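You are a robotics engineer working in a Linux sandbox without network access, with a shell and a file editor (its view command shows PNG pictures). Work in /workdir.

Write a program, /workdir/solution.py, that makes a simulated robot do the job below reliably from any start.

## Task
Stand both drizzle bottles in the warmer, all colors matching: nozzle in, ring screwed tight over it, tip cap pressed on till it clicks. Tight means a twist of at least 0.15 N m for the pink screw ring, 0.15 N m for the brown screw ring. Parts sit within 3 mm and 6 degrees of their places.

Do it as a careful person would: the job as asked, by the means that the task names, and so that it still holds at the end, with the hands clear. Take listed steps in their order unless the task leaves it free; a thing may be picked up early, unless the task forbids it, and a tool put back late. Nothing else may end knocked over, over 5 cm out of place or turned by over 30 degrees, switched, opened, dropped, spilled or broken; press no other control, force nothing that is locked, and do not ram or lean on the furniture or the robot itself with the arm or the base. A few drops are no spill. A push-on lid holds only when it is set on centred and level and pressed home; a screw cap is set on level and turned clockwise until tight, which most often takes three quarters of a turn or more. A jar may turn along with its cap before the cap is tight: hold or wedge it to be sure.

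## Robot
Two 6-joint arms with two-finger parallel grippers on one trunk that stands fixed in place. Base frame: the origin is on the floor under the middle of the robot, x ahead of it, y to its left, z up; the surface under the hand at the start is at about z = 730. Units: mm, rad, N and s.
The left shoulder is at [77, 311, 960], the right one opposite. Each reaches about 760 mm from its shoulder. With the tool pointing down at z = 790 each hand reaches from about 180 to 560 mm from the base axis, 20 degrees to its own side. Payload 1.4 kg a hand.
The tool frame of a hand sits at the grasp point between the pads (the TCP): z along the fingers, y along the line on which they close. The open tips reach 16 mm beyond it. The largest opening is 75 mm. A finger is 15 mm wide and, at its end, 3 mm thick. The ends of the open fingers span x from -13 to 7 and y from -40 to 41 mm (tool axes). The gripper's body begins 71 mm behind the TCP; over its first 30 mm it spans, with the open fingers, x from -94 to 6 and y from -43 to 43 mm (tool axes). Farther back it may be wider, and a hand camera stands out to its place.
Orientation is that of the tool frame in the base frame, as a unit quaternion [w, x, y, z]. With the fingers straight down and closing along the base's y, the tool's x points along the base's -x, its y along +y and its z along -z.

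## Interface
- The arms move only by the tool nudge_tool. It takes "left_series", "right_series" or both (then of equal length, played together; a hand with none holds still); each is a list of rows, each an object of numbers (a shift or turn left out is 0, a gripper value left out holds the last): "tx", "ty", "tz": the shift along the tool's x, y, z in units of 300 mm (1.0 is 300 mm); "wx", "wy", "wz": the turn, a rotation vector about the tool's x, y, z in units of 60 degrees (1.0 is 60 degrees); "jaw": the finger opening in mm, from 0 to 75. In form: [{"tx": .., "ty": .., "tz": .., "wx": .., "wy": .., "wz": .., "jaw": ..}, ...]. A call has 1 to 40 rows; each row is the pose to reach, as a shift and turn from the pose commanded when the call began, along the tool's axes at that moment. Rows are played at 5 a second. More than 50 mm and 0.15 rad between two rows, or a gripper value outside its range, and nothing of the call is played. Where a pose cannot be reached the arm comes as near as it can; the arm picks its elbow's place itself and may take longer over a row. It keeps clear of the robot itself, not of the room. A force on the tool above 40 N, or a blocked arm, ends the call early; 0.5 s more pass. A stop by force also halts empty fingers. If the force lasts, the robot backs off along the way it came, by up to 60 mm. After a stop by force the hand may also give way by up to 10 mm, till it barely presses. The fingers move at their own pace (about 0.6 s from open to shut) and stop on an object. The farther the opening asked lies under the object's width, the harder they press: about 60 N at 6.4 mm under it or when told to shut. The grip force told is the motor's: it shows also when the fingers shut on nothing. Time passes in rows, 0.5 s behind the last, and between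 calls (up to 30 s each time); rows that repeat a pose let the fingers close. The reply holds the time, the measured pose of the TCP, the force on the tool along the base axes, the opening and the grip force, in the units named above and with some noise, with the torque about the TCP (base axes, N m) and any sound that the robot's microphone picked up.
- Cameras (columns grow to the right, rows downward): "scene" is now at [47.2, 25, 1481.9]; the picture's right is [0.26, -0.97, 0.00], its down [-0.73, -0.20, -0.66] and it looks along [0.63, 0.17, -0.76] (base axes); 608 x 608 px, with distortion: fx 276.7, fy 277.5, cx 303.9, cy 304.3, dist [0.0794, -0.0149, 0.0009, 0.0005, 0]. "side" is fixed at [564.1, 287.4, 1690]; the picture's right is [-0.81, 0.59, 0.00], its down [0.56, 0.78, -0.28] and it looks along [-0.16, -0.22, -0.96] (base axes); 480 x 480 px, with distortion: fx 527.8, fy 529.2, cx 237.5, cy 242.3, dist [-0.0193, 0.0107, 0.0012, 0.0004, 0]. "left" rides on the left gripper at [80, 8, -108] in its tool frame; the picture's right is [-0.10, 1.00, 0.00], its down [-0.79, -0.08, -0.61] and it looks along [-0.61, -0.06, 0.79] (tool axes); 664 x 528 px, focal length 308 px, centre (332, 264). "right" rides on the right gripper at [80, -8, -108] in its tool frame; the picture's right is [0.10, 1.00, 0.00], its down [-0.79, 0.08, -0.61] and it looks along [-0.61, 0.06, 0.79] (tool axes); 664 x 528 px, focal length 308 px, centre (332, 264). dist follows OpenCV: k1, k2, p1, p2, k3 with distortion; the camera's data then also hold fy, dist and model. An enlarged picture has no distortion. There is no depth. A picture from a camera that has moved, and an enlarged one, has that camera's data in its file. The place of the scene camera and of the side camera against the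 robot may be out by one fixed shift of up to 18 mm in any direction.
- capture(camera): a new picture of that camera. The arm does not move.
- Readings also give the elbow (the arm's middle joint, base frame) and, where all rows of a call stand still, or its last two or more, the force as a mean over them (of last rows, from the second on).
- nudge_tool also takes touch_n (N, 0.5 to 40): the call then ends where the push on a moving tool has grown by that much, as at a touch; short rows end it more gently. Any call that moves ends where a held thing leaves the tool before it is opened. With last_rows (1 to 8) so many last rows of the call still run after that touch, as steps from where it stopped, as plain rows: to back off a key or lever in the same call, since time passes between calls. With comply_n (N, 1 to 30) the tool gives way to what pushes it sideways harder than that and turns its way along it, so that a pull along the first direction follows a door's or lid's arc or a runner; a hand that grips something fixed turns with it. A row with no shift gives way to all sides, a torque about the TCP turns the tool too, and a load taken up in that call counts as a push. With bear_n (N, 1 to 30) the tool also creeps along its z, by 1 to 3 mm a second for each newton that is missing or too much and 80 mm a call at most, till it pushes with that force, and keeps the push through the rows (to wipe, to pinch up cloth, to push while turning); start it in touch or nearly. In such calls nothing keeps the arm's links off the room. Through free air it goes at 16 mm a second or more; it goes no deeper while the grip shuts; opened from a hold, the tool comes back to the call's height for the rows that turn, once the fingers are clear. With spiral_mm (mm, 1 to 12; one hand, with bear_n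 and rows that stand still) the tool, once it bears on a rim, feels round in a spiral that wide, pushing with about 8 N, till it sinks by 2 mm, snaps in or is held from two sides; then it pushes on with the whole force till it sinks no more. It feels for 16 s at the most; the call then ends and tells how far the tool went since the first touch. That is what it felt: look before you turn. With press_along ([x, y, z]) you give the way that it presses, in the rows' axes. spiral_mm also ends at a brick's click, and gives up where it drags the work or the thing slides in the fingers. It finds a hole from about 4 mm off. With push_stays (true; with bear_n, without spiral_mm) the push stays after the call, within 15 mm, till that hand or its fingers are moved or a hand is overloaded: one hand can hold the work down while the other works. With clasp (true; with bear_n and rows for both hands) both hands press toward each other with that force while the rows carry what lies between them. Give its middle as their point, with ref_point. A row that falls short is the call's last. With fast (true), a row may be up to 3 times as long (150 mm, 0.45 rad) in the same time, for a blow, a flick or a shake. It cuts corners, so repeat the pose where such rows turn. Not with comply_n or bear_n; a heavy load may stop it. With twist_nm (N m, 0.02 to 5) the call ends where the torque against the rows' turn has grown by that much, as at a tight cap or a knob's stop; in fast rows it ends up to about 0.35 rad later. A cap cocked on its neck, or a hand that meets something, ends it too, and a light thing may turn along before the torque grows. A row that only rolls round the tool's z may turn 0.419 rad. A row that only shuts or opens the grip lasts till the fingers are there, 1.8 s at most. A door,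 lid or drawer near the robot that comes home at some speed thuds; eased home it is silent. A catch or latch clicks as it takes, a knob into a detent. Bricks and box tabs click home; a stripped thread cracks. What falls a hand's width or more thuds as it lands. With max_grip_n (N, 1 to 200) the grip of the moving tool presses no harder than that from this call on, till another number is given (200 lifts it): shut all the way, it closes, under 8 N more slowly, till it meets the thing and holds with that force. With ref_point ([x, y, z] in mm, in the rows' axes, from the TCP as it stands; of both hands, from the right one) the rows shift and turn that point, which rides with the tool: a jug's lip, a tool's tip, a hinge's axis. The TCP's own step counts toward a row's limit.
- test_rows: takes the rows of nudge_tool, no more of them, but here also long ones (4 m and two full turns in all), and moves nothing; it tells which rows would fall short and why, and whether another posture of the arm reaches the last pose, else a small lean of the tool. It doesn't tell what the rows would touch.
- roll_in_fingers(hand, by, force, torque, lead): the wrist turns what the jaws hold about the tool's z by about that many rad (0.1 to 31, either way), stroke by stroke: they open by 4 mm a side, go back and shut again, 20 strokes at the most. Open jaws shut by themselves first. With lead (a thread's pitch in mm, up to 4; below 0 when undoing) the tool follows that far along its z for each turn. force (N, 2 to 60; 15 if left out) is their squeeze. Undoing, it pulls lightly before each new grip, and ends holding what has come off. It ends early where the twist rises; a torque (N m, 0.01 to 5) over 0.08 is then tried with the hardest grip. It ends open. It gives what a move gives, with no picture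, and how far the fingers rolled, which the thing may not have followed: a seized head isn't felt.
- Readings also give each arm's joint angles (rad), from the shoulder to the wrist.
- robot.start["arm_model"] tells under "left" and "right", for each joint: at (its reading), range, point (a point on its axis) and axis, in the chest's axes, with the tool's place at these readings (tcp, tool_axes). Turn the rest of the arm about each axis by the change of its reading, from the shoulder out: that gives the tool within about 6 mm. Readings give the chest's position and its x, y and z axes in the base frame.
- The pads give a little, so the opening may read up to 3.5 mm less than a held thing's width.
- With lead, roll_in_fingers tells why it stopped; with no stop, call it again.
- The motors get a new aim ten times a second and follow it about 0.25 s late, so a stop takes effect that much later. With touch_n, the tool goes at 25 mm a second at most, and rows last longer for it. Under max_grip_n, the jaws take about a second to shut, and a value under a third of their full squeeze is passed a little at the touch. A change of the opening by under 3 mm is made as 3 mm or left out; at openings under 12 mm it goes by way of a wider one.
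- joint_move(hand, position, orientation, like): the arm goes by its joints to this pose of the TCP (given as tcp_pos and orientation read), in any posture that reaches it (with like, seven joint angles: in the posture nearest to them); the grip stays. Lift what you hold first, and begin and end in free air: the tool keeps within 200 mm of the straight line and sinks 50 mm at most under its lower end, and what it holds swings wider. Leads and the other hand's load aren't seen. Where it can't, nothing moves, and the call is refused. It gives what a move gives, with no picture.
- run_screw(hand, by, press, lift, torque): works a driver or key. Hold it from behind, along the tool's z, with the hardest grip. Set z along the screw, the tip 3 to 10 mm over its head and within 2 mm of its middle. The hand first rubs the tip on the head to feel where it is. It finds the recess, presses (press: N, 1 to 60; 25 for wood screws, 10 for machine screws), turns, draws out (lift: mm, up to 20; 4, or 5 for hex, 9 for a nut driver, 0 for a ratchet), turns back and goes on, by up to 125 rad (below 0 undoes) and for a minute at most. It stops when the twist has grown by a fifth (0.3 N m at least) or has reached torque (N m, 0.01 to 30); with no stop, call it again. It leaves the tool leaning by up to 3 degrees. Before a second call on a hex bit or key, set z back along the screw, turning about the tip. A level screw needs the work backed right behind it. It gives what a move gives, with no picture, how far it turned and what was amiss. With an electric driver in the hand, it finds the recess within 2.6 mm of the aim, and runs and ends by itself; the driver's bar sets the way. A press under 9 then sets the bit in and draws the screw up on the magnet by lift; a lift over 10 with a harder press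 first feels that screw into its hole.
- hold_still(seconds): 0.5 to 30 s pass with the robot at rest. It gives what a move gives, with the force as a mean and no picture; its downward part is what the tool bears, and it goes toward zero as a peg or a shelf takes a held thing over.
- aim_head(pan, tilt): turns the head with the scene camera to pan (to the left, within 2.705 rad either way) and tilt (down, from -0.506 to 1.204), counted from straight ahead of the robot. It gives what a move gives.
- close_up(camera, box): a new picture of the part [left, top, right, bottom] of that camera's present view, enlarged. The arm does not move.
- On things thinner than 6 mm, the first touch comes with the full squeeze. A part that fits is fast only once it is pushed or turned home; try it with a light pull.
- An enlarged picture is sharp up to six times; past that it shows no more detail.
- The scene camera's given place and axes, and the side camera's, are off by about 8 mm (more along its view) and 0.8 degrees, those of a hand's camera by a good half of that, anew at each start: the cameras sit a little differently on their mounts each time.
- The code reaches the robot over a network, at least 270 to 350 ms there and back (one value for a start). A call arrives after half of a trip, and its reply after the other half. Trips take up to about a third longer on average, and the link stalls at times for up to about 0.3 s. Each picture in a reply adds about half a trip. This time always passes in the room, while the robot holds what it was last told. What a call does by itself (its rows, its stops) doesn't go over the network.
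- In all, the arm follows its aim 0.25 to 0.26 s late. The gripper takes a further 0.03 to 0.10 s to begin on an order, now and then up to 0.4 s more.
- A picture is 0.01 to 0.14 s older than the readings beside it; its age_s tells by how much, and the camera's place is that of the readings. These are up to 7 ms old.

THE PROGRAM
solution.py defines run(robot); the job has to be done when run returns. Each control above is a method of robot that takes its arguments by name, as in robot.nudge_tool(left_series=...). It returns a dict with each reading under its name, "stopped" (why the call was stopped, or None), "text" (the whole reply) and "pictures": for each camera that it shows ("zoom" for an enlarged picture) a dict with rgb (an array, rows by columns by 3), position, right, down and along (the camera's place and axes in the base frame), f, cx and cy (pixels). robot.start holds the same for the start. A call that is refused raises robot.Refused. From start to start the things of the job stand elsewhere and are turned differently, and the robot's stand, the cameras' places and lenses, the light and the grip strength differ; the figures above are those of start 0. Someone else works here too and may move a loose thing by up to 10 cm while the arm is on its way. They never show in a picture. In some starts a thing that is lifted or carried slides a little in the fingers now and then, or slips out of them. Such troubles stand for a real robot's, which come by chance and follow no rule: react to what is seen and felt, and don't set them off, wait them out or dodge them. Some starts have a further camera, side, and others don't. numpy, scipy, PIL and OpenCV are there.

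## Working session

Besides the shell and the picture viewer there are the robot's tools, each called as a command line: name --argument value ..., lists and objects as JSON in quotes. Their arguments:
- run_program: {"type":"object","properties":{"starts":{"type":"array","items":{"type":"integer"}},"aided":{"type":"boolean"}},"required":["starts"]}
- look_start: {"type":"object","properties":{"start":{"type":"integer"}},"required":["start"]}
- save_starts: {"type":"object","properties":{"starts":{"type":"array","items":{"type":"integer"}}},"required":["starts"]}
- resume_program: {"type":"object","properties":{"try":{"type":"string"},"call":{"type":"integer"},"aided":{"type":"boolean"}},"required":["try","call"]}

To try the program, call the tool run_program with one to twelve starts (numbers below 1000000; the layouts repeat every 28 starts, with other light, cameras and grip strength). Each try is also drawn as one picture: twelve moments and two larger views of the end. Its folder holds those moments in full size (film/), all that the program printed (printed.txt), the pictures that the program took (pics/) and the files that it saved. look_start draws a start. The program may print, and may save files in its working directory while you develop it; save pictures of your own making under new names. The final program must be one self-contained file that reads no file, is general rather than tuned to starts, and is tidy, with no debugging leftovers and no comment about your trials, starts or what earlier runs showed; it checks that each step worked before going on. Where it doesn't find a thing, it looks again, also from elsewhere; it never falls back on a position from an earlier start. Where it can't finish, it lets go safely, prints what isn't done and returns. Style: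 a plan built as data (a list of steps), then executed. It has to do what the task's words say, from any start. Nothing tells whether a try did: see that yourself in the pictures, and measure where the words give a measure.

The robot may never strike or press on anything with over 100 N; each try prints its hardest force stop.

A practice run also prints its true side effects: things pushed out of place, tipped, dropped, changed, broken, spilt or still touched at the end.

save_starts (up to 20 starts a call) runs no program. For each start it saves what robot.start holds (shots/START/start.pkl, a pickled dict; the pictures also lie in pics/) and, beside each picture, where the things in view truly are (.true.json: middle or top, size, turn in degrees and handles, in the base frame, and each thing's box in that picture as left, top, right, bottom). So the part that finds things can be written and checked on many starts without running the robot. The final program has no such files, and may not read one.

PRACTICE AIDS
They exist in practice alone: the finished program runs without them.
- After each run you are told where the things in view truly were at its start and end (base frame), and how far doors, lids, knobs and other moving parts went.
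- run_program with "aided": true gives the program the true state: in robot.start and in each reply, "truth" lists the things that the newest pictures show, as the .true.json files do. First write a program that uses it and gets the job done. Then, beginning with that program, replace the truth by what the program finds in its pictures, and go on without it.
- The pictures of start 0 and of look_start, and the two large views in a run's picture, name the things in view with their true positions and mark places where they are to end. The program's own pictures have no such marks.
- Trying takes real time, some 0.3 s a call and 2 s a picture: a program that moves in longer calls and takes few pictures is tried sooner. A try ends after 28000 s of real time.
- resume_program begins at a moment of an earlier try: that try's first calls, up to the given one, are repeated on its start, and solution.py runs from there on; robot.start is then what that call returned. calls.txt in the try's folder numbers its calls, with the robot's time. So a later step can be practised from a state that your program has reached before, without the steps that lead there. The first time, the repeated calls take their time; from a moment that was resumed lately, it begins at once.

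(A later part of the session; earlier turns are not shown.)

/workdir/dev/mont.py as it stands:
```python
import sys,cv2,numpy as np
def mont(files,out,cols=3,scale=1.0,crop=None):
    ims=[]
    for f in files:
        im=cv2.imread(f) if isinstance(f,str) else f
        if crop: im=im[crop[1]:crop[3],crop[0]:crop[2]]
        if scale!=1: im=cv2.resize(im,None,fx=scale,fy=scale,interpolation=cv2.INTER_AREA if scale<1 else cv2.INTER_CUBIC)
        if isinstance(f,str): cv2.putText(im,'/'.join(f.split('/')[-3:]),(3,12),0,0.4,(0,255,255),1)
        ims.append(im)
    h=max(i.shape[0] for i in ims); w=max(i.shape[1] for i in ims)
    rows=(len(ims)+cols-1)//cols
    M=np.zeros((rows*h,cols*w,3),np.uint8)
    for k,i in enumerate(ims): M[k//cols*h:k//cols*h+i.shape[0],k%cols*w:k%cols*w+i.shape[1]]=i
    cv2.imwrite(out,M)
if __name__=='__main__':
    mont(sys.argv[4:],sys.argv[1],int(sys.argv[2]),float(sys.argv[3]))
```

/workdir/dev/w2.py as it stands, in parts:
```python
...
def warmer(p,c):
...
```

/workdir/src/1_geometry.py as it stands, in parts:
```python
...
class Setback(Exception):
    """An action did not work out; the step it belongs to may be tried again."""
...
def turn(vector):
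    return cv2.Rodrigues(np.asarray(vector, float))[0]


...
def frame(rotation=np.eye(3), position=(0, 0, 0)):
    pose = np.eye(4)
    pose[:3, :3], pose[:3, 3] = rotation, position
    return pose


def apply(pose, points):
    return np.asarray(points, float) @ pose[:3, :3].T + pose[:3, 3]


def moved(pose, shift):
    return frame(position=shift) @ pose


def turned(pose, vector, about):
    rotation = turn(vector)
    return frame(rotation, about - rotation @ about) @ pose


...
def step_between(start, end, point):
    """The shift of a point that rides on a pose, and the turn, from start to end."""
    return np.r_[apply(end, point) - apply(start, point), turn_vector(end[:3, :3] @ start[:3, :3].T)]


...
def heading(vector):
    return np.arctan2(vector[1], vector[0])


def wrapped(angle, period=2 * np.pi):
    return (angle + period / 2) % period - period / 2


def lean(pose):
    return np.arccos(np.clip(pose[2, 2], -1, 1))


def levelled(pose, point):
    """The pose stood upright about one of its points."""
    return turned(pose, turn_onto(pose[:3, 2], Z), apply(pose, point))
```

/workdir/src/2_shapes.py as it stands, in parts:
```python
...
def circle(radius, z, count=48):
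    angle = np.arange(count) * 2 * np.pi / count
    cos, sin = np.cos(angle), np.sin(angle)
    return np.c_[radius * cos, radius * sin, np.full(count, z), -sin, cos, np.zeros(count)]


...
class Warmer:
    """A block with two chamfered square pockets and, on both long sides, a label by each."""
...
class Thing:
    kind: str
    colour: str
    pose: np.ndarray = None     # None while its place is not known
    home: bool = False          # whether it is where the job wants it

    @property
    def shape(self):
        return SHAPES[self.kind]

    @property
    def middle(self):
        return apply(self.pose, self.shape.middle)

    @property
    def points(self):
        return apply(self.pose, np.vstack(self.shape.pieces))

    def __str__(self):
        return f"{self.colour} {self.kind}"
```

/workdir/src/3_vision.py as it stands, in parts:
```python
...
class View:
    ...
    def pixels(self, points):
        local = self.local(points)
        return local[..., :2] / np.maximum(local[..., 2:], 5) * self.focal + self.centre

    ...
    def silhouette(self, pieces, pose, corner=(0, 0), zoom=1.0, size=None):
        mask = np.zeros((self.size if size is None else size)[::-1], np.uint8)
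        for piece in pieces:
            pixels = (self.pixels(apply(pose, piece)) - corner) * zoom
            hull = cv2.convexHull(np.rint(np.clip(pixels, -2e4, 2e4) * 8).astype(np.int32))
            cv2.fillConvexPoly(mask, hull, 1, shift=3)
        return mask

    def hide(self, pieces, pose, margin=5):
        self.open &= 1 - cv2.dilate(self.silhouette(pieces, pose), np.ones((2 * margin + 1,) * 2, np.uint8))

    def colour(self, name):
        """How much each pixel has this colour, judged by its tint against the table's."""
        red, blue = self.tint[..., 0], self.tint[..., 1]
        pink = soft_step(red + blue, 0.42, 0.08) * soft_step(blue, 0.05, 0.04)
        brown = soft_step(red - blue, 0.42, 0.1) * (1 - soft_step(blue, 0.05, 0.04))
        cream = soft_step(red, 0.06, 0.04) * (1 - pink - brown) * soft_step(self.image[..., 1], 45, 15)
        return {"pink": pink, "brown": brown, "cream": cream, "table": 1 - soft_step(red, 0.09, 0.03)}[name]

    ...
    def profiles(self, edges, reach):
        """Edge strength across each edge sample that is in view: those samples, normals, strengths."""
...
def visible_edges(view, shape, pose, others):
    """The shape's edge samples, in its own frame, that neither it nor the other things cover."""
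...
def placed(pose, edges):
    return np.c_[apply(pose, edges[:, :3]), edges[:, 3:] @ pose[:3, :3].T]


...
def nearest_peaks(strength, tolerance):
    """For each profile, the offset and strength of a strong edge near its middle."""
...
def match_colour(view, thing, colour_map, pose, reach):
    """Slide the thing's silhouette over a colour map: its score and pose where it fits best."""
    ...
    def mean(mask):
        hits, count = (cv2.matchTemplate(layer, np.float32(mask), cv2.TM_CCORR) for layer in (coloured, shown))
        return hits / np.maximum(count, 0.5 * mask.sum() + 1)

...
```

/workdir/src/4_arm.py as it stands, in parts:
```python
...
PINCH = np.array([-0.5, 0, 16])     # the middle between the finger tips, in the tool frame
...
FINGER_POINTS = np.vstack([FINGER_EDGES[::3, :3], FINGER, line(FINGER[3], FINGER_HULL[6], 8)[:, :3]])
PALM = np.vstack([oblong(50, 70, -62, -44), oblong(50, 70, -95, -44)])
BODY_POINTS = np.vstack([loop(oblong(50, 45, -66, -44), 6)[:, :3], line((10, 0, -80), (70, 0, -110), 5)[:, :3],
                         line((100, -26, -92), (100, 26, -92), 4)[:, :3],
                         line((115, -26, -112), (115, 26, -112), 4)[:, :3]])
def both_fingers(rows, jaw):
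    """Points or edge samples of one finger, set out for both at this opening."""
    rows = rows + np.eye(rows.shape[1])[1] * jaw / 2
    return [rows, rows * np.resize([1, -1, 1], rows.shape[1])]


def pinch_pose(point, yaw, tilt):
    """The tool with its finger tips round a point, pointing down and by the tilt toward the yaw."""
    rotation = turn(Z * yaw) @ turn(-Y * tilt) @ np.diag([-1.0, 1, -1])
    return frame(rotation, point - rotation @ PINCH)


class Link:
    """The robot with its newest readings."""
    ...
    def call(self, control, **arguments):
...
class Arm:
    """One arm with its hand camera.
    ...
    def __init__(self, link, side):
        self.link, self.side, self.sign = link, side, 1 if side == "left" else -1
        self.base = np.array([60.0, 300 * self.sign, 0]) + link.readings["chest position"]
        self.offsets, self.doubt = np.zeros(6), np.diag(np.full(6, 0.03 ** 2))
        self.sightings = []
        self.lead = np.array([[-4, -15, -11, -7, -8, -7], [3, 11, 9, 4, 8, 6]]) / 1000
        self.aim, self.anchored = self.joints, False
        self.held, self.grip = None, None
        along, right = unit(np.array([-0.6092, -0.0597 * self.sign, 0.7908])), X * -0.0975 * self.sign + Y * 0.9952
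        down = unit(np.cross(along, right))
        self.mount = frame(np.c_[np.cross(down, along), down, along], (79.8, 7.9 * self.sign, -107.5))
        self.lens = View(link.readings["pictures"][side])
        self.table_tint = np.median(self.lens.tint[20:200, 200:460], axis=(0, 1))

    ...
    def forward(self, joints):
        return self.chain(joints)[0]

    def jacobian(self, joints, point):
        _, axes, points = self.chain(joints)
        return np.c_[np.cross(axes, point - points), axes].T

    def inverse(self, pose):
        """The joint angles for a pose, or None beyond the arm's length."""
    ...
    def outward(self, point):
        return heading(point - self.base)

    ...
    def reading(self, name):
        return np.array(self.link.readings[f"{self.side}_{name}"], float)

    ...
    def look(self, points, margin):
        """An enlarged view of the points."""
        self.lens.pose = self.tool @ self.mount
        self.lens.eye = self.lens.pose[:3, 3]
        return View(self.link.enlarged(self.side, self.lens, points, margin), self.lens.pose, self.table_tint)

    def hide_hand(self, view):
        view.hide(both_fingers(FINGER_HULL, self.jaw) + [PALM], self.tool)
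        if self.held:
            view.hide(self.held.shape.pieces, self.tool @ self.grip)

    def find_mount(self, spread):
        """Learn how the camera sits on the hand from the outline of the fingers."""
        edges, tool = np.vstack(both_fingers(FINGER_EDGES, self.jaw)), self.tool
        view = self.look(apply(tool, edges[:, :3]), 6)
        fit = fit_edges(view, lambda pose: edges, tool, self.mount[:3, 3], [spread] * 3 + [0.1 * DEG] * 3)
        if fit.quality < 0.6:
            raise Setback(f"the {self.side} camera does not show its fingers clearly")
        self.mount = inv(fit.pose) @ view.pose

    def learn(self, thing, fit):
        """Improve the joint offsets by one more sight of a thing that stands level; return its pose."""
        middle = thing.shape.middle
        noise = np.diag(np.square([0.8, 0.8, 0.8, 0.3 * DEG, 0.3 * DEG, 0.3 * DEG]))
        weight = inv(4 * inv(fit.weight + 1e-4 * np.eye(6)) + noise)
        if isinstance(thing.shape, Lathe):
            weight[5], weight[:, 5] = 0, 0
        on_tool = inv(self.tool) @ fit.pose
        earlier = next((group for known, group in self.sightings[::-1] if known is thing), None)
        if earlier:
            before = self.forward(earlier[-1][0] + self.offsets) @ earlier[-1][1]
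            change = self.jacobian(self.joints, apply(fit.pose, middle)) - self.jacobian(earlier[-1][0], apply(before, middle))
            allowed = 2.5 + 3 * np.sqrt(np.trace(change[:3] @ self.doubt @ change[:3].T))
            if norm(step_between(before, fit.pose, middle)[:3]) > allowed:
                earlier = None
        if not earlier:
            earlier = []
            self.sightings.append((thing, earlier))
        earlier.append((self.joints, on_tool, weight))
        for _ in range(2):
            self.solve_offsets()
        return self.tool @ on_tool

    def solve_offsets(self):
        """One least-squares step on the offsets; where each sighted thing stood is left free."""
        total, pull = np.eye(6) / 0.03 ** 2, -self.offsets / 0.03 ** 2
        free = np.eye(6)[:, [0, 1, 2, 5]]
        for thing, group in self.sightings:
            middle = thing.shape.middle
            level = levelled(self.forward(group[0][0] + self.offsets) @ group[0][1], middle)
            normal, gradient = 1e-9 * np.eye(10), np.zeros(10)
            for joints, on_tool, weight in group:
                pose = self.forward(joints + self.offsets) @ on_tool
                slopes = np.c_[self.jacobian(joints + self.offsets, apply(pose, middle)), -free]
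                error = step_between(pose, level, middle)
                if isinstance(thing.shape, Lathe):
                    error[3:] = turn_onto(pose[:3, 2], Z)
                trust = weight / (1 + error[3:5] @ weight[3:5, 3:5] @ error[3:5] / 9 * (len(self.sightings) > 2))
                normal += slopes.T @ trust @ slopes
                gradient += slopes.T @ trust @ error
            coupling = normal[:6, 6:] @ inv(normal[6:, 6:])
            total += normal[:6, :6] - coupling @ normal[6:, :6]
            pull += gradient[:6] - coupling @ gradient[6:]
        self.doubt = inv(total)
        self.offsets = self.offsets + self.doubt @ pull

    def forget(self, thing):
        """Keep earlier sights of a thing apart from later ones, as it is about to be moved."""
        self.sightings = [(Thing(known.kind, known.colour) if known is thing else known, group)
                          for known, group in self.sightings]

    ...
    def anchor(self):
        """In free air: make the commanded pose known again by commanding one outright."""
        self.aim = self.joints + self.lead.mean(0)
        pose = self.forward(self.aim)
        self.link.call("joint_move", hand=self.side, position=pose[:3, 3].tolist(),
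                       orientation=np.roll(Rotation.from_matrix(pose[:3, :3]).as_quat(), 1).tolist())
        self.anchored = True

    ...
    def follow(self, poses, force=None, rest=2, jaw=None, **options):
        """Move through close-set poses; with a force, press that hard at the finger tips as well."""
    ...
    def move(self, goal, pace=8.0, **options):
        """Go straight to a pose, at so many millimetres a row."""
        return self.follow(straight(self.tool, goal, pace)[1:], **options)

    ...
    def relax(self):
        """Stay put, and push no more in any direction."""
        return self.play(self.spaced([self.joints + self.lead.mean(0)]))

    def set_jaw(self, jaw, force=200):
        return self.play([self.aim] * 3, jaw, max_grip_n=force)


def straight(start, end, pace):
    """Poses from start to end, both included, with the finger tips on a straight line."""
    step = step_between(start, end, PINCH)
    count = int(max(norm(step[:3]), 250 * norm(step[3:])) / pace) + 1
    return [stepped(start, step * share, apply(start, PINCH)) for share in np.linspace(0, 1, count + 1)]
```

```bash
cd /workdir/src; python3 - <<'EOF'
s=open('4_arm.py').read()
s=s.replace("[spread] * 3 + [0.1 * DEG] * 3","[spread] * 3 + [0.3 * DEG] * 3")
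s=s.replace("""            normal, gradient = 1e-9 * np.eye(10), np.zeros(10)
""","""            normal, gradient = 1e-9 * np.eye(10), np.zeros(10)
            normal[8, 8], gradient[8] = 1 / 3 ** 2, (foot_z - level[2, 3]) / 3 ** 2
""")
s=s.replace("for thing, group in self.sightings:\n            middle","for thing, foot_z, group in self.sightings:\n            middle")
s=s.replace("for known, group in self.sightings[::-1]","for known, _, group in self.sightings[::-1]")
s=s.replace("self.sightings.append((thing, earlier))","self.sightings.append((thing, thing.foot_z, earlier))")
s=s.replace("""known, group)
                          for known, group in self.sightings]""","""known, *rest)
                          for known, *rest in self.sightings]""")
open('4_arm.py','w').write(s)
s=open('2_shapes.py').read()
s=s.replace("""    def __str__(self):""","""    @property
    def foot_z(self):
        \"\"\"About how high it stands: on the table, on a tray or in a pocket of the warmer.\"\"\"
        return TABLE_Z + (0 if self.kind == "warmer" else Warmer.floor if self.home else 3)

    def __str__(self):""")
open('2_shapes.py','w').write(s)
EOF
cat > 5_job.py <<'EOF'
# ---------------------------------------------------------------------------- the job

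Hold = namedtuple("Hold", "width height jaw force turns")
HOLDS = {"bottle": Hold(48.0, 58.0, 68, 30, 4), "nozzle": Hold(18.0, 11.8, 36, 25, 36),
         "ring": Hold(38.0, 2.2, 54, 40, 36), "cap": Hold(18.8, 5.0, 36, 30, 36)}
TILTS = np.arange(10, 46, 5) * DEG
NOZZLE_SEAT, RING_SEAT, CAP_SEAT = 100.9, -3.15, 23.5
TILES = [(x, y) for x in (500, 300) for y in (150, -130, 420)]


def grip_for(kind, tilt):
    """Where an upright thing sits in the tool frame when it is taken with this tilt."""
    return inv(pinch_pose(Z * (HOLDS[kind].height + 5 * np.sin(tilt)), 0, tilt))


class Job:
    def __init__(self, robot):
        self.link = Link(robot)
        self.left, self.right = Arm(self.link, "left"), Arm(self.link, "right")
        self.warmer = Thing("warmer", "cream")
        self.parts = {(kind, colour): Thing(kind, colour) for kind in HOLDS for colour in COLOURS}
        self.things = [self.warmer, *self.parts.values()]

    def others(self, *but):
        return [thing for thing in self.things if thing.pose is not None and thing not in but]

    # ---- seeing

    def fit(self, view, thing, guess, shift, tilt, yaw=None, others=None):
        others = self.others(thing) if others is None else others
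        yaw = 1e-4 if isinstance(thing.shape, Lathe) else tilt if yaw is None else yaw
        return fit_edges(view, lambda pose: visible_edges(view, thing.shape, pose, others),
                         guess, thing.shape.middle, [shift] * 3 + [tilt, tilt, yaw])

    def sight(self, arm, thing, reach=5):
        """Measure a standing thing with a hand camera; False if it is not within reach of its place."""
        guess = thing.pose
        if reach > 5:
            view = arm.look(thing.points, reach)
            arm.hide_hand(view)
            score, guess = match_colour(view, thing, view.colour(thing.colour), guess, reach)
            if score < 0.3:
                return False
        view = arm.look(apply(guess, np.vstack(thing.shape.pieces)), 8)
        arm.hide_hand(view)
        doubt = arm.level_doubt
        fit = self.fit(view, thing, guess, 2.5 + 100 * doubt, doubt, doubt + DEG, self.others(thing, arm.held))
        if fit.quality < 0.55:
            return False
        thing.pose = levelled(arm.learn(thing, fit), thing.shape.middle)
        self.view = view
        return True

    def sight_seated(self, arm, thing, shift=2.0):
        view = arm.look(thing.points, 7)
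        arm.hide_hand(view)
        fit = self.fit(view, thing, thing.pose, shift, 2 * DEG, others=self.others(thing, arm.held))
        if fit.quality < 0.5:
            return False
        thing.pose = fit.pose
        return True

    def sight_held(self, arm):
        """Measure how the held thing sits in the fingers."""
        thing = arm.held
        thing.pose = arm.tool @ arm.grip
        view = arm.look(thing.points, 7)
        view.hide([PALM], arm.tool)
        fit = self.fit(view, thing, thing.pose, 2.0, 2.5 * DEG, others=[])
        if fit.quality < 0.5:
            raise Setback(f"the {thing} is not seen in the hand")
        arm.grip, thing.pose = inv(arm.tool) @ fit.pose, fit.pose

    # ---- choosing poses and paths

    def clearance(self, arm, poses, jaw, *but):
        """The least gap between the hand at these poses, with what it holds, and everything else."""
        hand = [*both_fingers(FINGER_POINTS, jaw), BODY_POINTS]
        if arm.held and arm.held not in but:
            hand.append(apply(arm.grip, np.vstack(arm.held.shape.pieces)[::3]))
        points = np.vstack([apply(pose, np.vstack(hand)) for pose in poses])
        gaps = [min(apply(pose, BODY_POINTS)[:, 2].min() for pose in poses) - TABLE_Z]
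        for thing in self.others(arm.held, *but):
            local = apply(inv(thing.pose), points)
            local = local[(norm(local[:, :2], axis=1) < thing.shape.radius + 40) & (local[:, 2] < thing.shape.height + 40)]
            gaps += [thing.shape.gap(local).min()] if len(local) else []
        return min(gaps)

    def ease(self, arm, tool, jaw, lift, *but):
        """How comfortably the hand works at a pose and comes down to it; below zero if it cannot."""
        margin = min(arm.margin(tool), arm.margin(moved(tool, Z * lift)))
        if margin < 0.05:
            return -1.0
        gap = self.clearance(arm, [tool], jaw, *but)
        if gap < 3:
            return -1.0
        askew = abs(wrapped(heading(-tool[:3, 0]) - arm.outward(tool[:3, 3])))
        return 3 + min(margin, 0.2) * 5 + min(gap, 18) / 10 - 0.5 * askew - 0.7 * abs(lean(tool) - 160 * DEG)

    def best_tool(self, arm, thing, pose, grip, lift, *but):
        """The easiest tool pose, and its ease, for having the thing at this pose in this grip."""
        hold = HOLDS[thing.kind]
        tools = [pose @ frame(turn(Z * 2 * np.pi * k / hold.turns)) @ inv(grip) for k in range(hold.turns)]
        return max(((self.ease(arm, tool, hold.jaw, lift, thing, *but), tool) for tool in tools), key=lambda o: o[0])

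    @staticmethod
    def raised(arm, pose, height):
        """The pose with the finger tips lifted to a height, leaning outward as far as that needs."""
        tips = apply(pose, PINCH)
        pose, tips = moved(pose, Z * max(height - tips[2], 0)), np.r_[tips[:2], max(height, tips[2])]
        across = np.cross(turn(Z * arm.outward(tips))[:, 0], Z)
        leaning = (turned(pose, across * extra * DEG, tips) for extra in range(0, 40, 2))
        return next((option for option in leaning if arm.margin(option) > 0.05), None)

    def travel(self, arm, goal, jaw=None):
        """Go up as far as needed, across and down to a pose in free air."""
        if not arm.anchored:
            arm.anchor()
        start = arm.tool
        lowest = max(apply(pose, PINCH)[2] for pose in (start, goal))
        for height in lowest + np.arange(0, 240, 12):
            up, over = self.raised(arm, start, height), self.raised(arm, goal, height)
            if up is None or over is None:
                continue
            first, last = arm.inverse(up), arm.inverse(over)
            shares = (1 - np.cos(np.linspace(0, np.pi, 2 + len(straight(up, over, 22))))) / 2
            across = [arm.forward(first + (last - first) * share) for share in shares]
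            if self.clearance(arm, across, max(arm.jaw, jaw or 0)) > 18:
                path = straight(start, up, 14)[1:-1] + across + straight(over, goal, 10)[1:]
                return arm.follow(path, rest=3, jaw=jaw)
        raise Setback(f"the {arm.side} arm finds no free way")

    def park(self, arm):
        point = arm.base * (1, 1, 0) + (190, 40 + 60 * arm.sign, 965)
        self.travel(arm, pinch_pose(point, arm.outward(point), 0))

    def view_from(self, arm, thing, askew=0.0):
        """Bring the hand camera where it has the whole thing in free view."""
        yaw = arm.outward(thing.middle) + askew
        point = thing.middle - 60 * turn(Z * yaw)[:, 0]
        self.travel(arm, self.raised(arm, pinch_pose(point, yaw, 22 * DEG), TABLE_Z + 175), jaw=None if arm.held else 75)

    # ---- handling

    def pick(self, arm, thing, tilt):
        hold, grip = HOLDS[thing.kind], grip_for(thing.kind, tilt)
        lift = max(thing.shape.height, 45) - hold.height + 25
        for reach in (30, 5):
            ease, tool = self.best_tool(arm, thing, thing.pose, grip, 25)
            if ease < 0:
                raise Setback(f"the {arm.side} hand cannot get at the {thing}")
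            self.travel(arm, self.raised(arm, tool, apply(tool, PINCH)[2] + lift + 15 * (reach > 5)), jaw=hold.jaw)
            if not self.sight(arm, thing, reach):
                raise Setback(f"the {thing} is not where it was")
        tool = self.best_tool(arm, thing, thing.pose, grip, 25)[1]
        arm.move(moved(tool, Z * 25))
        arm.move(moved(tool, Z * 4), pace=5, touch_n=8)
        on_thing = inv(thing.pose) @ tool
        if not self.sight(arm, thing):
            raise Setback(f"the {thing} is not between the fingers")
        tool = thing.pose @ on_thing
        arm.settle(tool)
        arm.set_jaw(0, hold.force)
        if abs(arm.jaw - hold.width) > 4:
            raise Setback(f"the fingers missed the {thing}")
        for each in (self.left, self.right):
            each.forget(thing)
        arm.held, arm.grip = thing, inv(arm.tool) @ thing.pose
        arm.move(moved(tool, Z * 20), pace=5)
        self.sight_held(arm)

    def release(self, arm):
        thing = arm.held
        arm.relax()
        arm.set_jaw(HOLDS[thing.kind].jaw)
        arm.held = None
        return thing

    def withdraw(self, arm, thing):
        tips = apply(arm.tool, PINCH)[2]
        arm.move(self.raised(arm, arm.tool, tips + 20), pace=6, rest=0)
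        arm.move(self.raised(arm, arm.tool, max(thing.points[:, 2].max() + 15, tips + 25)))

    def aligned(self, arm, seat):
        """The tool pose nearest to the present one that has the held thing on a seat."""
        now = levelled(arm.tool @ arm.grip, 0 * Z)
        yaw = heading((inv(seat) @ now)[:3, 0])
        if arm.held.kind == "bottle":
            yaw -= wrapped(yaw, np.pi / 2)
        return seat @ frame(turn(Z * yaw)) @ inv(arm.grip)

    def seat(self, thing):
        if thing.kind == "bottle":
            end = 1 if thing.colour == COLOURS[0] else -1
            return self.warmer.pose @ frame(position=(end * Warmer.pocket_x, 0, Warmer.floor))
        bottle, nozzle = self.parts["bottle", thing.colour], self.parts["nozzle", thing.colour]
        if thing.kind == "nozzle":
            return moved(bottle.pose, Z * NOZZLE_SEAT)
        return moved(levelled(nozzle.pose, Z * 20), Z * (RING_SEAT if thing.kind == "ring" else CAP_SEAT))

    def read_labels(self, view):
        """How strongly the view says that the first colour's label is at the warmer's +x end."""
        eye, vote = apply(inv(self.warmer.pose), view.eye), 0.0
        for (end, side), label in self.warmer.shape.labels.items():
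            if side * eye[1] > 60:
                core = label.mean(0) + 0.7 * (label - label.mean(0))
                mask = (view.silhouette([core], self.warmer.pose) & view.open) > 0
                vote += end * np.median(view.tint[mask, 1]) if mask.sum() > 20 else 0
        return vote


EOF
cd ..; cat > dev/build.py <<'EOF'
import glob
def source(): return ''.join(open(f).read() for f in sorted(glob.glob('/workdir/src/*.py'))).rstrip()+'\n'
if __name__=='__main__':
    open('/workdir/dev/main.py','w').write(source())
EOF
cat > dev/spy.py <<'EOF'
import sys,os,pickle,traceback;sys.path.insert(0,'/workdir/dev')
import numpy as np,cv2,main as m
np.set_printoptions(precision=1,suppress=True,linewidth=200)
KEEP=('tcp_pos','orientation','ft_force','mean force','moment','opening','grasp_force','joint angles','elbow')
STD={h+'_'+k for h in('left','right') for k in KEEP}|{'text','clock','chest position','chest axes','head pan, tilt','truth','pictures','stopped','arm_model'}|{h+" joints allow a turn about the tool's z of" for h in('left','right')}
class Spy:
    n=0;truth={};pic=None
    def __init__(s,r): s.r=r;s.start=r.start;s.Refused=r.Refused;s.note(r.start)
    def note(s,r):
        for t in r.get('truth') or []: Spy.truth[t['name']]=t
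    def __getattr__(s,name):
        def f(**kw):
            r=getattr(s.r,name)(**kw);Spy.n+=1;s.note(r)
            x={k:v for k,v in r.items() if k not in STD and not k.startswith('stopped in')}
            if name!='close_up' and(x or r.get('stopped')): say('     !',name,(r.get('stopped') or '')[:110],x)
            if r.get('pictures'): Spy.pic=list(r['pictures'].values())[0]
            return r
        return f
def say(*a): print(Spy.n,*a,file=open('dbg.txt','a'))
NAME={'warmer':'bottle warmer','bottle':'%s drizzle bottle','nozzle':'%s nozzle','ring':'%s screw ring','cap':'%s tip cap'}
def tr(t):
    n=NAME[t.kind];return Spy.truth.get(n%t.colour if '%' in n else n)
def true_pose(t):
    x=tr(t);return m.frame(m.turn(m.Z*np.radians(x['yaw'])),x['centre'][:2]+[x['foot_top_z'][0]])
def overlay(view,edges,fit,text):
    im=cv2.cvtColor((255*(view.image/255.)**.65).astype(np.uint8),cv2.COLOR_RGB2BGR);im[view.open==0,0]//=2
    seen=view.profiles(m.placed(fit.pose,edges),5)
    if seen is not None:
        off,st=m.nearest_peaks(seen[2],1.2)
        for u,g in zip(view.pixels(seen[0]),(abs(off)<1.3)&(st>.025)): cv2.circle(im,tuple(np.rint(u).astype(int)),1,(0,255,0) if g else(0,0,255),-1)
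    cv2.putText(im,text,(4,18),0,.6,(0,255,255),2);return im
_fit=m.fit_edges
def fit_edges(view,edges_at,guess,middle,spread):
    f=_fit(view,edges_at,guess,middle,spread);fr=sys._getframe(1);who=str(fr.f_locals.get('thing','fingers'));by=fr.f_back.f_code.co_name
    d=m.step_between(guess,f.pose,middle)
    say(f'   fit {who} ({by}) q={f.quality:.2f} n={f.count} at',f.pose[:3,3],'moved',d[:3],np.degrees(d[3:]),'lean %.1f'%np.degrees(m.lean(f.pose)))
    os.makedirs('fits',exist_ok=True);cv2.imwrite(f'fits/{Spy.n:03d}_{who.replace(" ","_")}.jpg',overlay(view,edges_at(f.pose),f,f'{Spy.n} {who} {by} {f.quality:.2f}'))
    return f
m.fit_edges=fit_edges
_settle=m.Arm.settle
def settle(s,goal,point=m.PINCH,**kw):
    n=Spy.n;e0=m.step_between(s.tool,goal,point)[:3];_settle(s,goal,point,**kw);e=m.step_between(s.tool,goal,point);say('   settle',e0,'->',e[:3],np.degrees(e[3:]),'in',Spy.n-n)
m.Arm.settle=settle
def keep(job,name):
    r=job.link.robot;job.link.robot=None;job.view=None;pickle.dump((job,Spy.n,Spy.truth),open(f'{name}.pkl','wb'));job.link.robot=r;say('== kept',name)
def restore(path,robot):
    job,Spy.n,Spy.truth=pickle.load(open(path,'rb'));job.link.robot=robot;return job
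EOF
cat > solution.py <<'EOF'
import sys;sys.path.insert(0,'/workdir/dev')
from spy import *
from main import *
def step_down(job,arm,seat,heights,tag):
    for z in heights:
        goal=job.aligned(arm,moved(seat,Z*z));arm.move(goal,pace=4)
        e=step_between(seat,arm.tool@arm.grip,0*Z);say(tag,z,e[:3],'lean %.1f'%np.degrees(lean(arm.tool@arm.grip)),'F',arm.reading('mean force'),'jaw',arm.jaw)
        if arm.push>4:break
def run(robot):
    job=Job(Spy(robot));L,R=job.left,job.right
    try:
        for arm in(L,R):
            arm.find_mount(5);job.park(arm);arm.set_jaw(36);arm.find_mount(1.5)
        for t in job.things:
            if not tr(t): job.link.call('capture',camera='scene')
            t.pose=true_pose(t)
        vote=0
        for a in(.6,-.6):
            job.view_from(L,job.warmer,a);job.sight(L,job.warmer,35);v=job.read_labels(job.view);vote+=v;say('vote',v,'offsets',L.offsets*1e3)
        if vote<0: job.warmer.pose=job.warmer.pose@frame(turn(Z*np.pi))
        bs=sorted([job.parts['bottle',c] for c in COLOURS],key=lambda b:-norm((job.seat(b)[:3,3]-L.base)[:2]))
        for b in bs:
            sc=[min(job.best_tool(L,b,b.pose,grip_for('bottle',t),25)[0],job.best_tool(L,b,job.seat(b),grip_for('bottle',t),55)[0]) for t in TILTS];say(b,np.array(sc))
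            job.pick(L,b,TILTS[np.argmax(sc)]);say('jaw',L.jaw,L.reading('grasp_force'),'F',L.reading('mean force'),'offsets',L.offsets*1e3)
            tool=job.best_tool(L,b,job.seat(b),L.grip,55)[1]
            job.travel(L,moved(tool,Z*55));job.sight(L,job.warmer,20);job.sight_held(L)
            seat=job.seat(b);L.settle(job.aligned(L,moved(seat,Z*43)),L.grip[:3,3])
            step_down(job,L,seat,[36,30,20,10,3,0,-3,-6],'bottle')
            job.release(L);b.home=True;b.pose=seat;job.withdraw(L,b);job.sight(L,b);say('truth',tr(b),tr(job.warmer),'offsets',L.offsets*1e3,'lead',L.lead.ravel()*1e3)
        job.park(L);keep(job,'bottles')
    except Exception: say(traceback.format_exc())
EOF
python3 dev/build.py; python3 -c "
import sys;sys.path.insert(0,'dev')
import main as m,pickle,numpy as np,kin
class R: start=pickle.load(open('shots/0/start.pkl','rb'))
j=m.Job(R)
for a in(j.left,j.right):
    q=np.array([.3,.5,1.7,.4,1.2,.5]);print(a.forward(q)[:3,3]-kin.fk(a.side,q)[0],abs(a.forward(q)[:3,:3]-kin.fk(a.side,q)[1]).max(),a.inverse(a.forward(q))-q,abs(a.jacobian(q,a.forward(q)[:3,3])-kin.jacobian(a.side,q)).max(),a.joints,a.table_tint)
"
```

```text
[ 0.   0.  -0.2] 0.0 [-5.55111512e-17  2.22044605e-16  2.22044605e-16 -5.55111512e-16
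  0.00000000e+00 -1.11022302e-16] 0.0021064347595967092 [-0.56983209  0.08153571  1.66962195  1.38473675  1.59088366 -0.56588933] [-0.1092279  -0.09826422]
[ 0.   0.  -0.2] 0.0 [-5.55111512e-17  2.22044605e-16  2.22044605e-16 -5.55111512e-16
  0.00000000e+00 -1.11022302e-16] 0.0021064347595967092 [0.57983956 0.33767525 1.49316821 1.30202286 1.5573858  0.5738981 ] [-0.08626676 -0.13712811]
```

```bash
cd /workdir; sed -i 's/+ link.readings\["chest position"\]/+ np.round(link.readings["chest position"])/' src/4_arm.py; python3 dev/build.py
```

```text
(no output)
```

run_program --starts '[0,3]' --aided true

```text
start 0: the program ran to its end; ended at 169 s after 91 calls; force stops 0; side effects: none; picture: runs/009_start0/film.png
truly, at the start (base frame, mm): bottle warmer middle [487.0, 169.0, 752.0], turned 123.0 degrees; pink drizzle bottle middle [505.0, 345.0, 788.0], turned -54.0 degrees; pink nozzle middle [538.0, -27.0, 755.0], turned 92.0 degrees; brown drizzle bottle middle [461.0, 412.0, 788.0], turned -54.0 degrees; brown nozzle middle [481.0, -90.0, 755.0], turned 92.0 degrees; pink screw ring middle [483.0, -150.0, 742.0], turned 92.0 degrees; pink tip cap middle [543.0, -87.0, 745.0], turned 92.0 degrees; brown screw ring middle [478.0, -30.0, 742.0], turned 92.0 degrees; brown tip cap middle [543.0, -147.0, 745.0], turned 92.0 degrees; nozzle tray middle [511.0, -89.0, 735.0], turned -88.0 degrees; bottle tray middle [481.0, 377.0, 735.0], turned -54.0 degrees
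truly, at the end (base frame, mm): bottle warmer middle [487.0, 169.0, 752.0], turned 123.0 degrees; pink drizzle bottle middle [463.0, 207.0, 792.0], turned -148.0 degrees; pink nozzle middle [538.0, -27.0, 755.0], turned 92.0 degrees; brown drizzle bottle middle [512.0, 131.0, 792.0], turned -148.0 degrees; brown nozzle middle [481.0, -90.0, 755.0], turned 92.0 degrees; pink screw ring middle [483.0, -150.0, 742.0], turned 92.0 degrees; pink tip cap middle [543.0, -87.0, 745.0], turned 92.0 degrees; brown screw ring middle [478.0, -30.0, 742.0], turned 92.0 degrees; brown tip cap middle [543.0, -147.0, 745.0], turned 92.0 degrees; bottle tray middle [481.0, 377.0, 735.0], turned -54.0 degrees; nozzle tray middle [511.0, -89.0, 735.0], turned -88.0 degrees

start 3: the program ran to its end; ended at 143 s after 82 calls; force stops 0; side effects: none; picture: runs/009_start3/film.png
truly, at the start (base frame, mm): bottle warmer middle [507.0, 165.0, 752.0], turned 179.0 degrees; pink drizzle bottle middle [532.0, 377.0, 788.0], turned -91.0 degrees; pink nozzle middle [528.0, -49.0, 755.0], turned 87.0 degrees; brown drizzle bottle middle [539.0, 457.0, 788.0], turned -91.0 degrees; brown nozzle middle [465.0, -106.0, 755.0], turned 87.0 degrees; pink screw ring middle [462.0, -166.0, 742.0], turned 87.0 degrees; pink tip cap middle [527.0, -109.0, 745.0], turned 87.0 degrees; brown screw ring middle [468.0, -46.0, 742.0], turned 87.0 degrees; brown tip cap middle [522.0, -168.0, 745.0], turned 87.0 degrees; nozzle tray middle [495.0, -107.0, 735.0], turned -93.0 degrees; bottle tray middle [533.0, 417.0, 735.0], turned -91.0 degrees
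truly, at the end (base frame, mm): bottle warmer middle [507.0, 165.0, 752.0], turned 179.0 degrees; pink drizzle bottle middle [531.0, 165.0, 799.0], turned -91.0 degrees; pink nozzle middle [528.0, -49.0, 755.0], turned 87.0 degrees; brown drizzle bottle middle [452.0, 159.0, 829.0], turned -91.0 degrees; brown nozzle middle [465.0, -106.0, 755.0], turned 87.0 degrees; pink screw ring middle [462.0, -166.0, 742.0], turned 87.0 degrees; pink tip cap middle [527.0, -109.0, 745.0], turned 87.0 degrees; brown screw ring middle [468.0, -46.0, 742.0], turned 87.0 degrees; brown tip cap middle [522.0, -168.0, 745.0], turned 87.0 degrees; bottle tray middle [533.0, 417.0, 735.0], turned -91.0 degrees; nozzle tray middle [495.0, -107.0, 735.0], turned -93.0 degrees
```

```bash
cd /workdir; cat runs/009_start0/dbg.txt; echo; cat runs/009_start3/dbg.txt | tail -30
```

```text
1    fit fingers (run) q=1.00 n=127 at [ 257.   462.2 1005.6] moved [-5.1  0.8  7.7] [ 0.   0.1 -0.2] lean 178.8
5    fit fingers (run) q=1.00 n=132 at [248.4 399.5 984.6] moved [0.1 0.1 0.1] [-0.1  0.1 -0. ] lean 179.7
6    fit fingers (run) q=0.99 n=132 at [ 319.8 -101.   962.3] moved [ 3.2 -0.6 -0.7] [ 0.   0.4 -0.1] lean 178.9
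10    fit fingers (run) q=0.99 n=132 at [ 248.9 -320.6  980.7] moved [ 0.2 -0.1  0. ] [0.  0.1 0. ] lean 179.7
13    fit cream warmer (sight) q=0.93 n=339 at [495.  163.  737.1] moved [-5.3 -0.1  7.1] [ 0.  -2.3 -0.8] lean 2.3
13 vote 0.0021455288 offsets [  0.    4.4   9.   21.6 -16.6  -1. ]
16    fit cream warmer (sight) q=0.90 n=304 at [480.8 165.8 729.9] moved [ 0.4 -3.7  0.4] [ 0.1 -0.3  0.2] lean 0.3
16 vote 0.0 offsets [ -0.  -12.4  28.9  22.4 -15.4   8.4]
16 brown bottle [5.2 5.3 5.3 5.2 5.1 5.  4.9 4.9]
19    fit brown bottle (sight) q=0.95 n=236 at [449.3 412.8 732.7] moved [-0.2 -0.8 -1.3] [0.7 0.3 0.5] lean 0.7
21    fit brown bottle (sight) q=0.97 n=241 at [449.3 411.4 732.7] moved [-0.6 -0.  -0.1] [0.5 0.2 0.6] lean 0.5
24    fit brown bottle (sight) q=0.92 n=270 at [449.8 409.1 733.6] moved [-0.  -1.6  0.8] [ 0.3  0.1 -0.9] lean 0.3
28    settle [-0.5 -2.4 -3.1] -> [0.6 0.2 0.5] [-0.  -0.1 -0. ] in 4
31    fit brown bottle (sight_held) q=0.93 n=274 at [444.  406.1 744.9] moved [ 0.4 -1.   0.4] [0.1 0.1 0.1] lean 1.7
31 jaw 47.7 28.8 F [ 0.1  0.3 -3.5] offsets [ -0.   -7.6  18.8  28.5 -20.1  22.5]
35    fit brown bottle (sight_held) q=0.91 n=274 at [492.  127.9 789.1] moved [-0.  0.  0.] [ 0.   0.  -0.2] lean 1.1
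40    settle [ 6.9  1.2 -8.1] -> [-0.8  0.5  0.6] [ 0.3  0.  -0.1] in 5
41 bottle 36 [ 1.   0.6 36.8] lean 0.3 F [ 0.6 -0.3 -1.2] jaw 47.7
42 bottle 30 [ 0.6 -1.8 32.2] lean 0.2 F [ 0.1 -0.  -0.5] jaw 47.7
43 bottle 20 [ 0.8 -2.8 19.8] lean 0.7 F [ 0.8 -0.5 -0.8] jaw 47.7
44 bottle 10 [ 0.7 -2.7 10.2] lean 0.5 F [ 0.6 -0.6 -0.7] jaw 47.7
45 bottle 3 [ 0.3 -2.9  3.6] lean 0.6 F [-1.3 -0.4 -1.6] jaw 47.7
46 bottle 0 [ 0.9 -2.6  1.7] lean 0.7 F [ 0.6 -0.9  0.9] jaw 47.7
47 bottle -3 [ 0.9 -2.6  1.6] lean 0.7 F [-3.   0.5  1.2] jaw 47.7
48 bottle -6 [ 0.8 -2.4  1.2] lean 0.5 F [ 1.1 -1.   6.5] jaw 47.7
53    fit brown bottle (sight) q=0.77 n=222 at [499.3 125.6 740.3] moved [ 0.8 -2.9  2.3] [-0.5  0.4  0.4] lean 0.6
53 truth {'name': 'brown drizzle bottle', 'centre': [512.0, 131.0, 792.0], 'size': [48.0, 48.0, 108.0], 'yaw': -148.0, 'tilt': 0, 'foot_top_z': [738.0, 846.0]} {'name': 'bottle warmer', 'centre': [487.0, 169.0, 752.0], 'size': [164.0, 74.0, 45.0], 'yaw': 123.0, 'tilt': 0, 'foot_top_z': [730.0, 775.0]} offsets [ -0.   -4.8  17.5  26.4 -19.9  19.5] lead [ -3.3 -16.3 -17.  -12.2   1.4 -10.    4.5  14.4   8.5   2.5  23.9   4.6]
53 pink bottle [5.3 5.4 5.4 5.4 5.3 5.2 5.2 5.1]
56    fit pink bottle (sight) q=0.88 n=236 at [496.4 342.7 734.2] moved [0.2 0.3 0.1] [ 0.2 -0.3  1. ] lean 0.3
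58    fit pink bottle (sight) q=0.95 n=240 at [495.8 340.4 732.8] moved [-0.2 -2.1 -1.1] [ 0.1 -0.  -0.2] lean 0.1
61    fit pink bottle (sight) q=0.92 n=272 at [495.  339.5 733.1] moved [-0.8 -0.4  0.2] [-0.2  0.  -0.3] lean 0.2
65    settle [-0.5 -0.9 -5. ] -> [-0.1 -0.5 -0.9] [-0.4 -0.1  0.2] in 4
68    fit pink bottle (sight_held) q=0.92 n=274 at [489.3 337.7 747.2] moved [-0.3 -0.8  1.2] [-0.1  0.3 -0.5] lean 1.4
68 jaw 47.7 28.9 F [-0.4  0.1 -2.9] offsets [ -0.1  -3.8  15.1  29.  -20.7  20.1]
71    fit cream warmer (sight) q=0.53 n=117 at [460.7 183.1 730.9] moved [ 0.7 -2.3  0.8] [-0.9  0.4  0.2] lean 1.0
72    fit pink bottle (sight_held) q=0.88 n=274 at [447.  205.1 788.2] moved [ 0. -0. -0.] [ 0.1 -0.   0.1] lean 0.9
77    settle [ 3.3 -0.2 -7.2] -> [-0.1  0.3 -0.2] [ 0.2  0.1 -0.2] in 5
78 bottle 36 [-0.5 -0.4 35.9] lean 0.3 F [-0.2  0.  -1.4] jaw 47.7
79 bottle 30 [ 0.4 -0.8 30.2] lean 0.4 F [ 0.2 -0.4 -0.8] jaw 47.7
80 bottle 20 [ 0.8 -0.6 21.3] lean 0.4 F [ 0.6 -0.9 -0.4] jaw 47.7
81 bottle 10 [ 0.4 -1.8 12.5] lean 0.4 F [ 0.8 -1.3 -0.3] jaw 47.7
82 bottle 3 [ 0.5 -0.8  3.2] lean 0.3 F [ 0.6 -1.1 -0.3] jaw 47.7
83 bottle 0 [ 0.5 -1.   0.6] lean 0.2 F [ 0.4 -0.7 -0.9] jaw 47.7
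84 bottle -3 [ 0.4 -0.4  0. ] lean 0.1 F [ 0.3 -0.5  3.5] jaw 47.7
85 bottle -6 [ 0.6 -1.5 -0.4] lean 0.2 F [0.2 0.2 6.2] jaw 47.7
90    fit pink bottle (sight) q=0.83 n=226 at [451.4 201.6 738.6] moved [ 1.4 -2.7  0.6] [-0.5  0.2  0.5] lean 0.6
90 truth {'name': 'pink drizzle bottle', 'centre': [463.0, 207.0, 792.0], 'size': [48.0, 48.0, 108.0], 'yaw': -148.0, 'tilt': 0, 'foot_top_z': [738.0, 846.0]} {'name': 'bottle warmer', 'centre': [487.0, 169.0, 752.0], 'size': [164.0, 74.0, 45.0], 'yaw': 123.0, 'tilt': 0, 'foot_top_z': [730.0, 775.0]} offsets [ -0.1  -4.1  15.9  28.  -20.6  17.6] lead [ -1.4 -18.7 -17.8 -15.4  -3.9 -10.4   3.2  13.7  11.9   2.1  27.9   4.1]
91 == kept bottles

16 pink bottle [5.3 5.4 5.4 5.4 5.3 5.3 5.3 5.3]
19    fit pink bottle (sight) q=0.93 n=237 at [520.1 378.6 733.1] moved [ 2.  -0.9 -0.9] [ 0.7  0.1 -0.1] lean 0.7
21    fit pink bottle (sight) q=0.96 n=240 at [520.  376.9 733.1] moved [-0.3 -0.2  0. ] [ 0.5  0.  -0.1] lean 0.5
24    fit pink bottle (sight) q=0.98 n=270 at [519.2 375.  733.4] moved [-0.8 -1.2  0.3] [ 0.3  0.2 -0.3] lean 0.3
29    settle [-1.3 -1.6 -4.3] -> [0.9 0.2 1.1] [-0.1 -0.2  0.2] in 5
32    fit pink bottle (sight_held) q=0.93 n=271 at [515.1 373.5 746.9] moved [ 0.1 -0.5  0.8] [ 0.2  0.2 -0.5] lean 1.6
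32 jaw 47.9 30.7 F [ 1.2  0.4 -3.3] offsets [-0.  -2.5 15.6 35.5 -6.8 37. ]
35    fit cream warmer (sight) q=0.68 n=99 at [512.8 159.6 731.4] moved [-3.   4.5  1.6] [-0.4 -0.7  0.7] lean 0.8
36    fit pink bottle (sight_held) q=0.92 n=271 at [534.3 164.6 787.4] moved [-0.  0. -0.] [ 0.   0.1 -0. ] lean 1.3
41    settle [23.2 -5.2 -5.5] -> [ 2.1 -0.5  2.4] [-0.  -0.5 -0.1] in 5
42 bottle 36 [ 1.  -0.  37.8] lean 0.4 F [ 3.  -0.8 -1.9] jaw 47.9
43 bottle 30 [ 1.1  0.  36.1] lean 0.2 F [-0.6  0.3  1.9] jaw 47.9
44 bottle 20 [ 1.1 -0.1 35.2] lean 0.6 F [-0.6  0.4  7.7] jaw 47.9
49    fit pink bottle (sight) q=0.05 n=224 at [560.5 154.4 743.5] moved [ 4.6 -2.3  4.6] [-2.   1.2  1.1] lean 2.4
49 truth {'name': 'pink drizzle bottle', 'centre': [530.0, 165.0, 799.0], 'size': [48.0, 48.0, 108.0], 'yaw': -91.0, 'tilt': 72, 'foot_top_z': [759.0, 838.0]} {'name': 'bottle warmer', 'centre': [507.0, 165.0, 752.0], 'size': [164.0, 74.0, 45.0], 'yaw': 179.0, 'tilt': 0, 'foot_top_z': [730.0, 775.0]} offsets [-0.  -0.3 13.7 35.5 -7.5 36.5] lead [ -2.7 -27.  -14.1 -20.2  -6.1  -5.5   3.1   4.7   7.6   0.9   6.9   5.9]
49 brown bottle [5.5 5.6 5.6 5.6 5.5 5.4 5.4 5.3]
52    fit brown bottle (sight) q=0.89 n=237 at [529.4 455.5 735.3] moved [-2.3 -0.5  1.3] [ 0.2 -0.1  0.1] lean 0.2
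54    fit brown bottle (sight) q=0.86 n=241 at [528.9 455.7 733.5] moved [-0.6  0.3 -1.2] [0.2 0.1 0.1] lean 0.2
57    fit brown bottle (sight) q=0.96 n=267 at [528.5 456.3 733.4] moved [-0.7  0.7 -0.2] [ 0.2  0.2 -0. ] lean 0.2
62    settle [-2.2  0.3 -6.7] -> [-0.6 -0.9 -0.7] [-0.2  0.  -0.1] in 5
65    fit brown bottle (sight_held) q=0.97 n=272 at [522.7 454.  744.9] moved [0.7 0.6 1.1] [-0.   0.  -0.1] lean 1.5
65 jaw 47.9 30.7 F [ 0.3 -0.1 -3.3] offsets [-0.   3.3  8.5 37.5 -8.5 37.2]
68    fit cream warmer (sight) q=0.59 n=210 at [488.1 155.2 733.7] moved [4.8 1.6 2.7] [ 2.8 -0.2 -0.3] lean 2.8
69    fit brown bottle (sight_held) q=0.97 n=272 at [471.  193.6 792.2] moved [-0.2 -0.   0.1] [-0.1 -0.   0. ] lean 4.8
74    settle [-27.9 -40.3  -7.9] -> [ 1.5 -1.5  0.4] [-0.1 -0.4  0. ] in 5
75 bottle 36 [-2.8  0.1 33.5] lean 0.8 F [ 0.  -0.2 -1.2] jaw 47.9
76 bottle 30 [-2.   0.3 33.1] lean 0.4 F [-0.6 -0.1  5.5] jaw 47.9
81    fit brown bottle (sight) q=0.31 n=218 at [441.1 154.7 748.9] moved [-5.2 -0.2  7.6] [ 1.2 -2.4 -0. ] lean 2.7
81 truth {'name': 'brown drizzle bottle', 'centre': [452.0, 159.0, 829.0], 'size': [48.0, 48.0, 108.0], 'yaw': -91.0, 'tilt': 1, 'foot_top_z': [775.0, 883.0]} {'name': 'bottle warmer', 'centre': [507.0, 165.0, 752.0], 'size': [164.0, 74.0, 45.0], 'yaw': 179.0, 'tilt': 0, 'foot_top_z': [730.0, 775.0]} offsets [-0.   4.1  8.8 36.2 -8.7 38.5] lead [ -1.3 -28.3 -11.6 -30.9  -9.9  -4.2   2.5   9.5  11.3  -4.9   5.2   6.4]
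82 == kept bottles
```

```bash
cd /workdir; ls runs/009_start0 ; head -40 runs/009_start0/calls.txt | cut -c1-100; ls -l --time-style=full-iso runs/009_start0/fits | cut -c 40-; python3 dev/mont.py dev/m1.png 3 .9 runs/009_start3/fits/035* runs/009_start3/fits/036* runs/009_start3/fits/024* runs/009_start0/fits/071* runs/009_start0/fits/016* runs/009_start0/fits/090*
```

```text
bottles.pkl
calls.txt
dbg.txt
film
film.png
fits
pics
printed.txt
solution.py
1 0.3 s close_up
2 1.6 s joint_move
3 5.3 s nudge_tool
4 7.2 s nudge_tool
5 7.6 s close_up
6 8.1 s close_up
7 9.4 s joint_move
8 14.1 s nudge_tool
9 15.8 s nudge_tool
10 16.1 s close_up
11 22.6 s nudge_tool
12 22.9 s close_up
13 23.4 s close_up
14 28.9 s nudge_tool
15 29.3 s close_up
16 29.8 s close_up
17 36.2 s nudge_tool
18 36.5 s close_up
19 37.0 s close_up
20 40.1 s nudge_tool
21 40.4 s close_up
22 43.4 s nudge_tool
23 45.7 s nudge_tool
24 46.0 s close_up
25 47.8 s nudge_tool
26 49.2 s nudge_tool
27 50.6 s nudge_tool
28 52.1 s nudge_tool
29 54.6 s nudge_tool
30 56.7 s nudge_tool
31 57.2 s close_up
32 66.4 s nudge_tool
33 67.4 s nudge_tool
34 67.8 s close_up
35 68.3 s close_up
36 70.2 s nudge_tool
37 71.6 s nudge_tool
38 73.1 s nudge_tool
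39 74.6 s nudge_tool
40 76.1 s nudge_tool

24 22:07:27.048136090 +0000 001_fingers.jpg
24 22:07:35.400250116 +0000 005_fingers.jpg
24 22:07:37.198453405 +0000 006_fingers.jpg
24 22:07:46.091456737 +0000 010_fingers.jpg
24 22:07:55.670891281 +0000 013_cream_warmer.jpg
24 22:08:04.220425871 +0000 016_cream_warmer.jpg
24 22:08:13.647339518 +0000 019_brown_bottle.jpg
24 22:08:17.935127398 +0000 021_brown_bottle.jpg
24 22:08:24.802650091 +0000 024_brown_bottle.jpg
24 22:08:40.556805597 +0000 031_brown_bottle.jpg
24 22:09:00.514386056 +0000 035_brown_bottle.jpg
24 22:09:47.415668484 +0000 053_brown_bottle.jpg
24 22:09:57.096255169 +0000 056_pink_bottle.jpg
24 22:10:01.461367794 +0000 058_pink_bottle.jpg
24 22:10:08.545834960 +0000 061_pink_bottle.jpg
24 22:10:22.853102620 +0000 068_pink_bottle.jpg
24 22:10:39.422410130 +0000 071_cream_warmer.jpg
24 22:10:41.709627098 +0000 072_pink_bottle.jpg
24 22:11:29.853166557 +0000 090_pink_bottle.jpg
```

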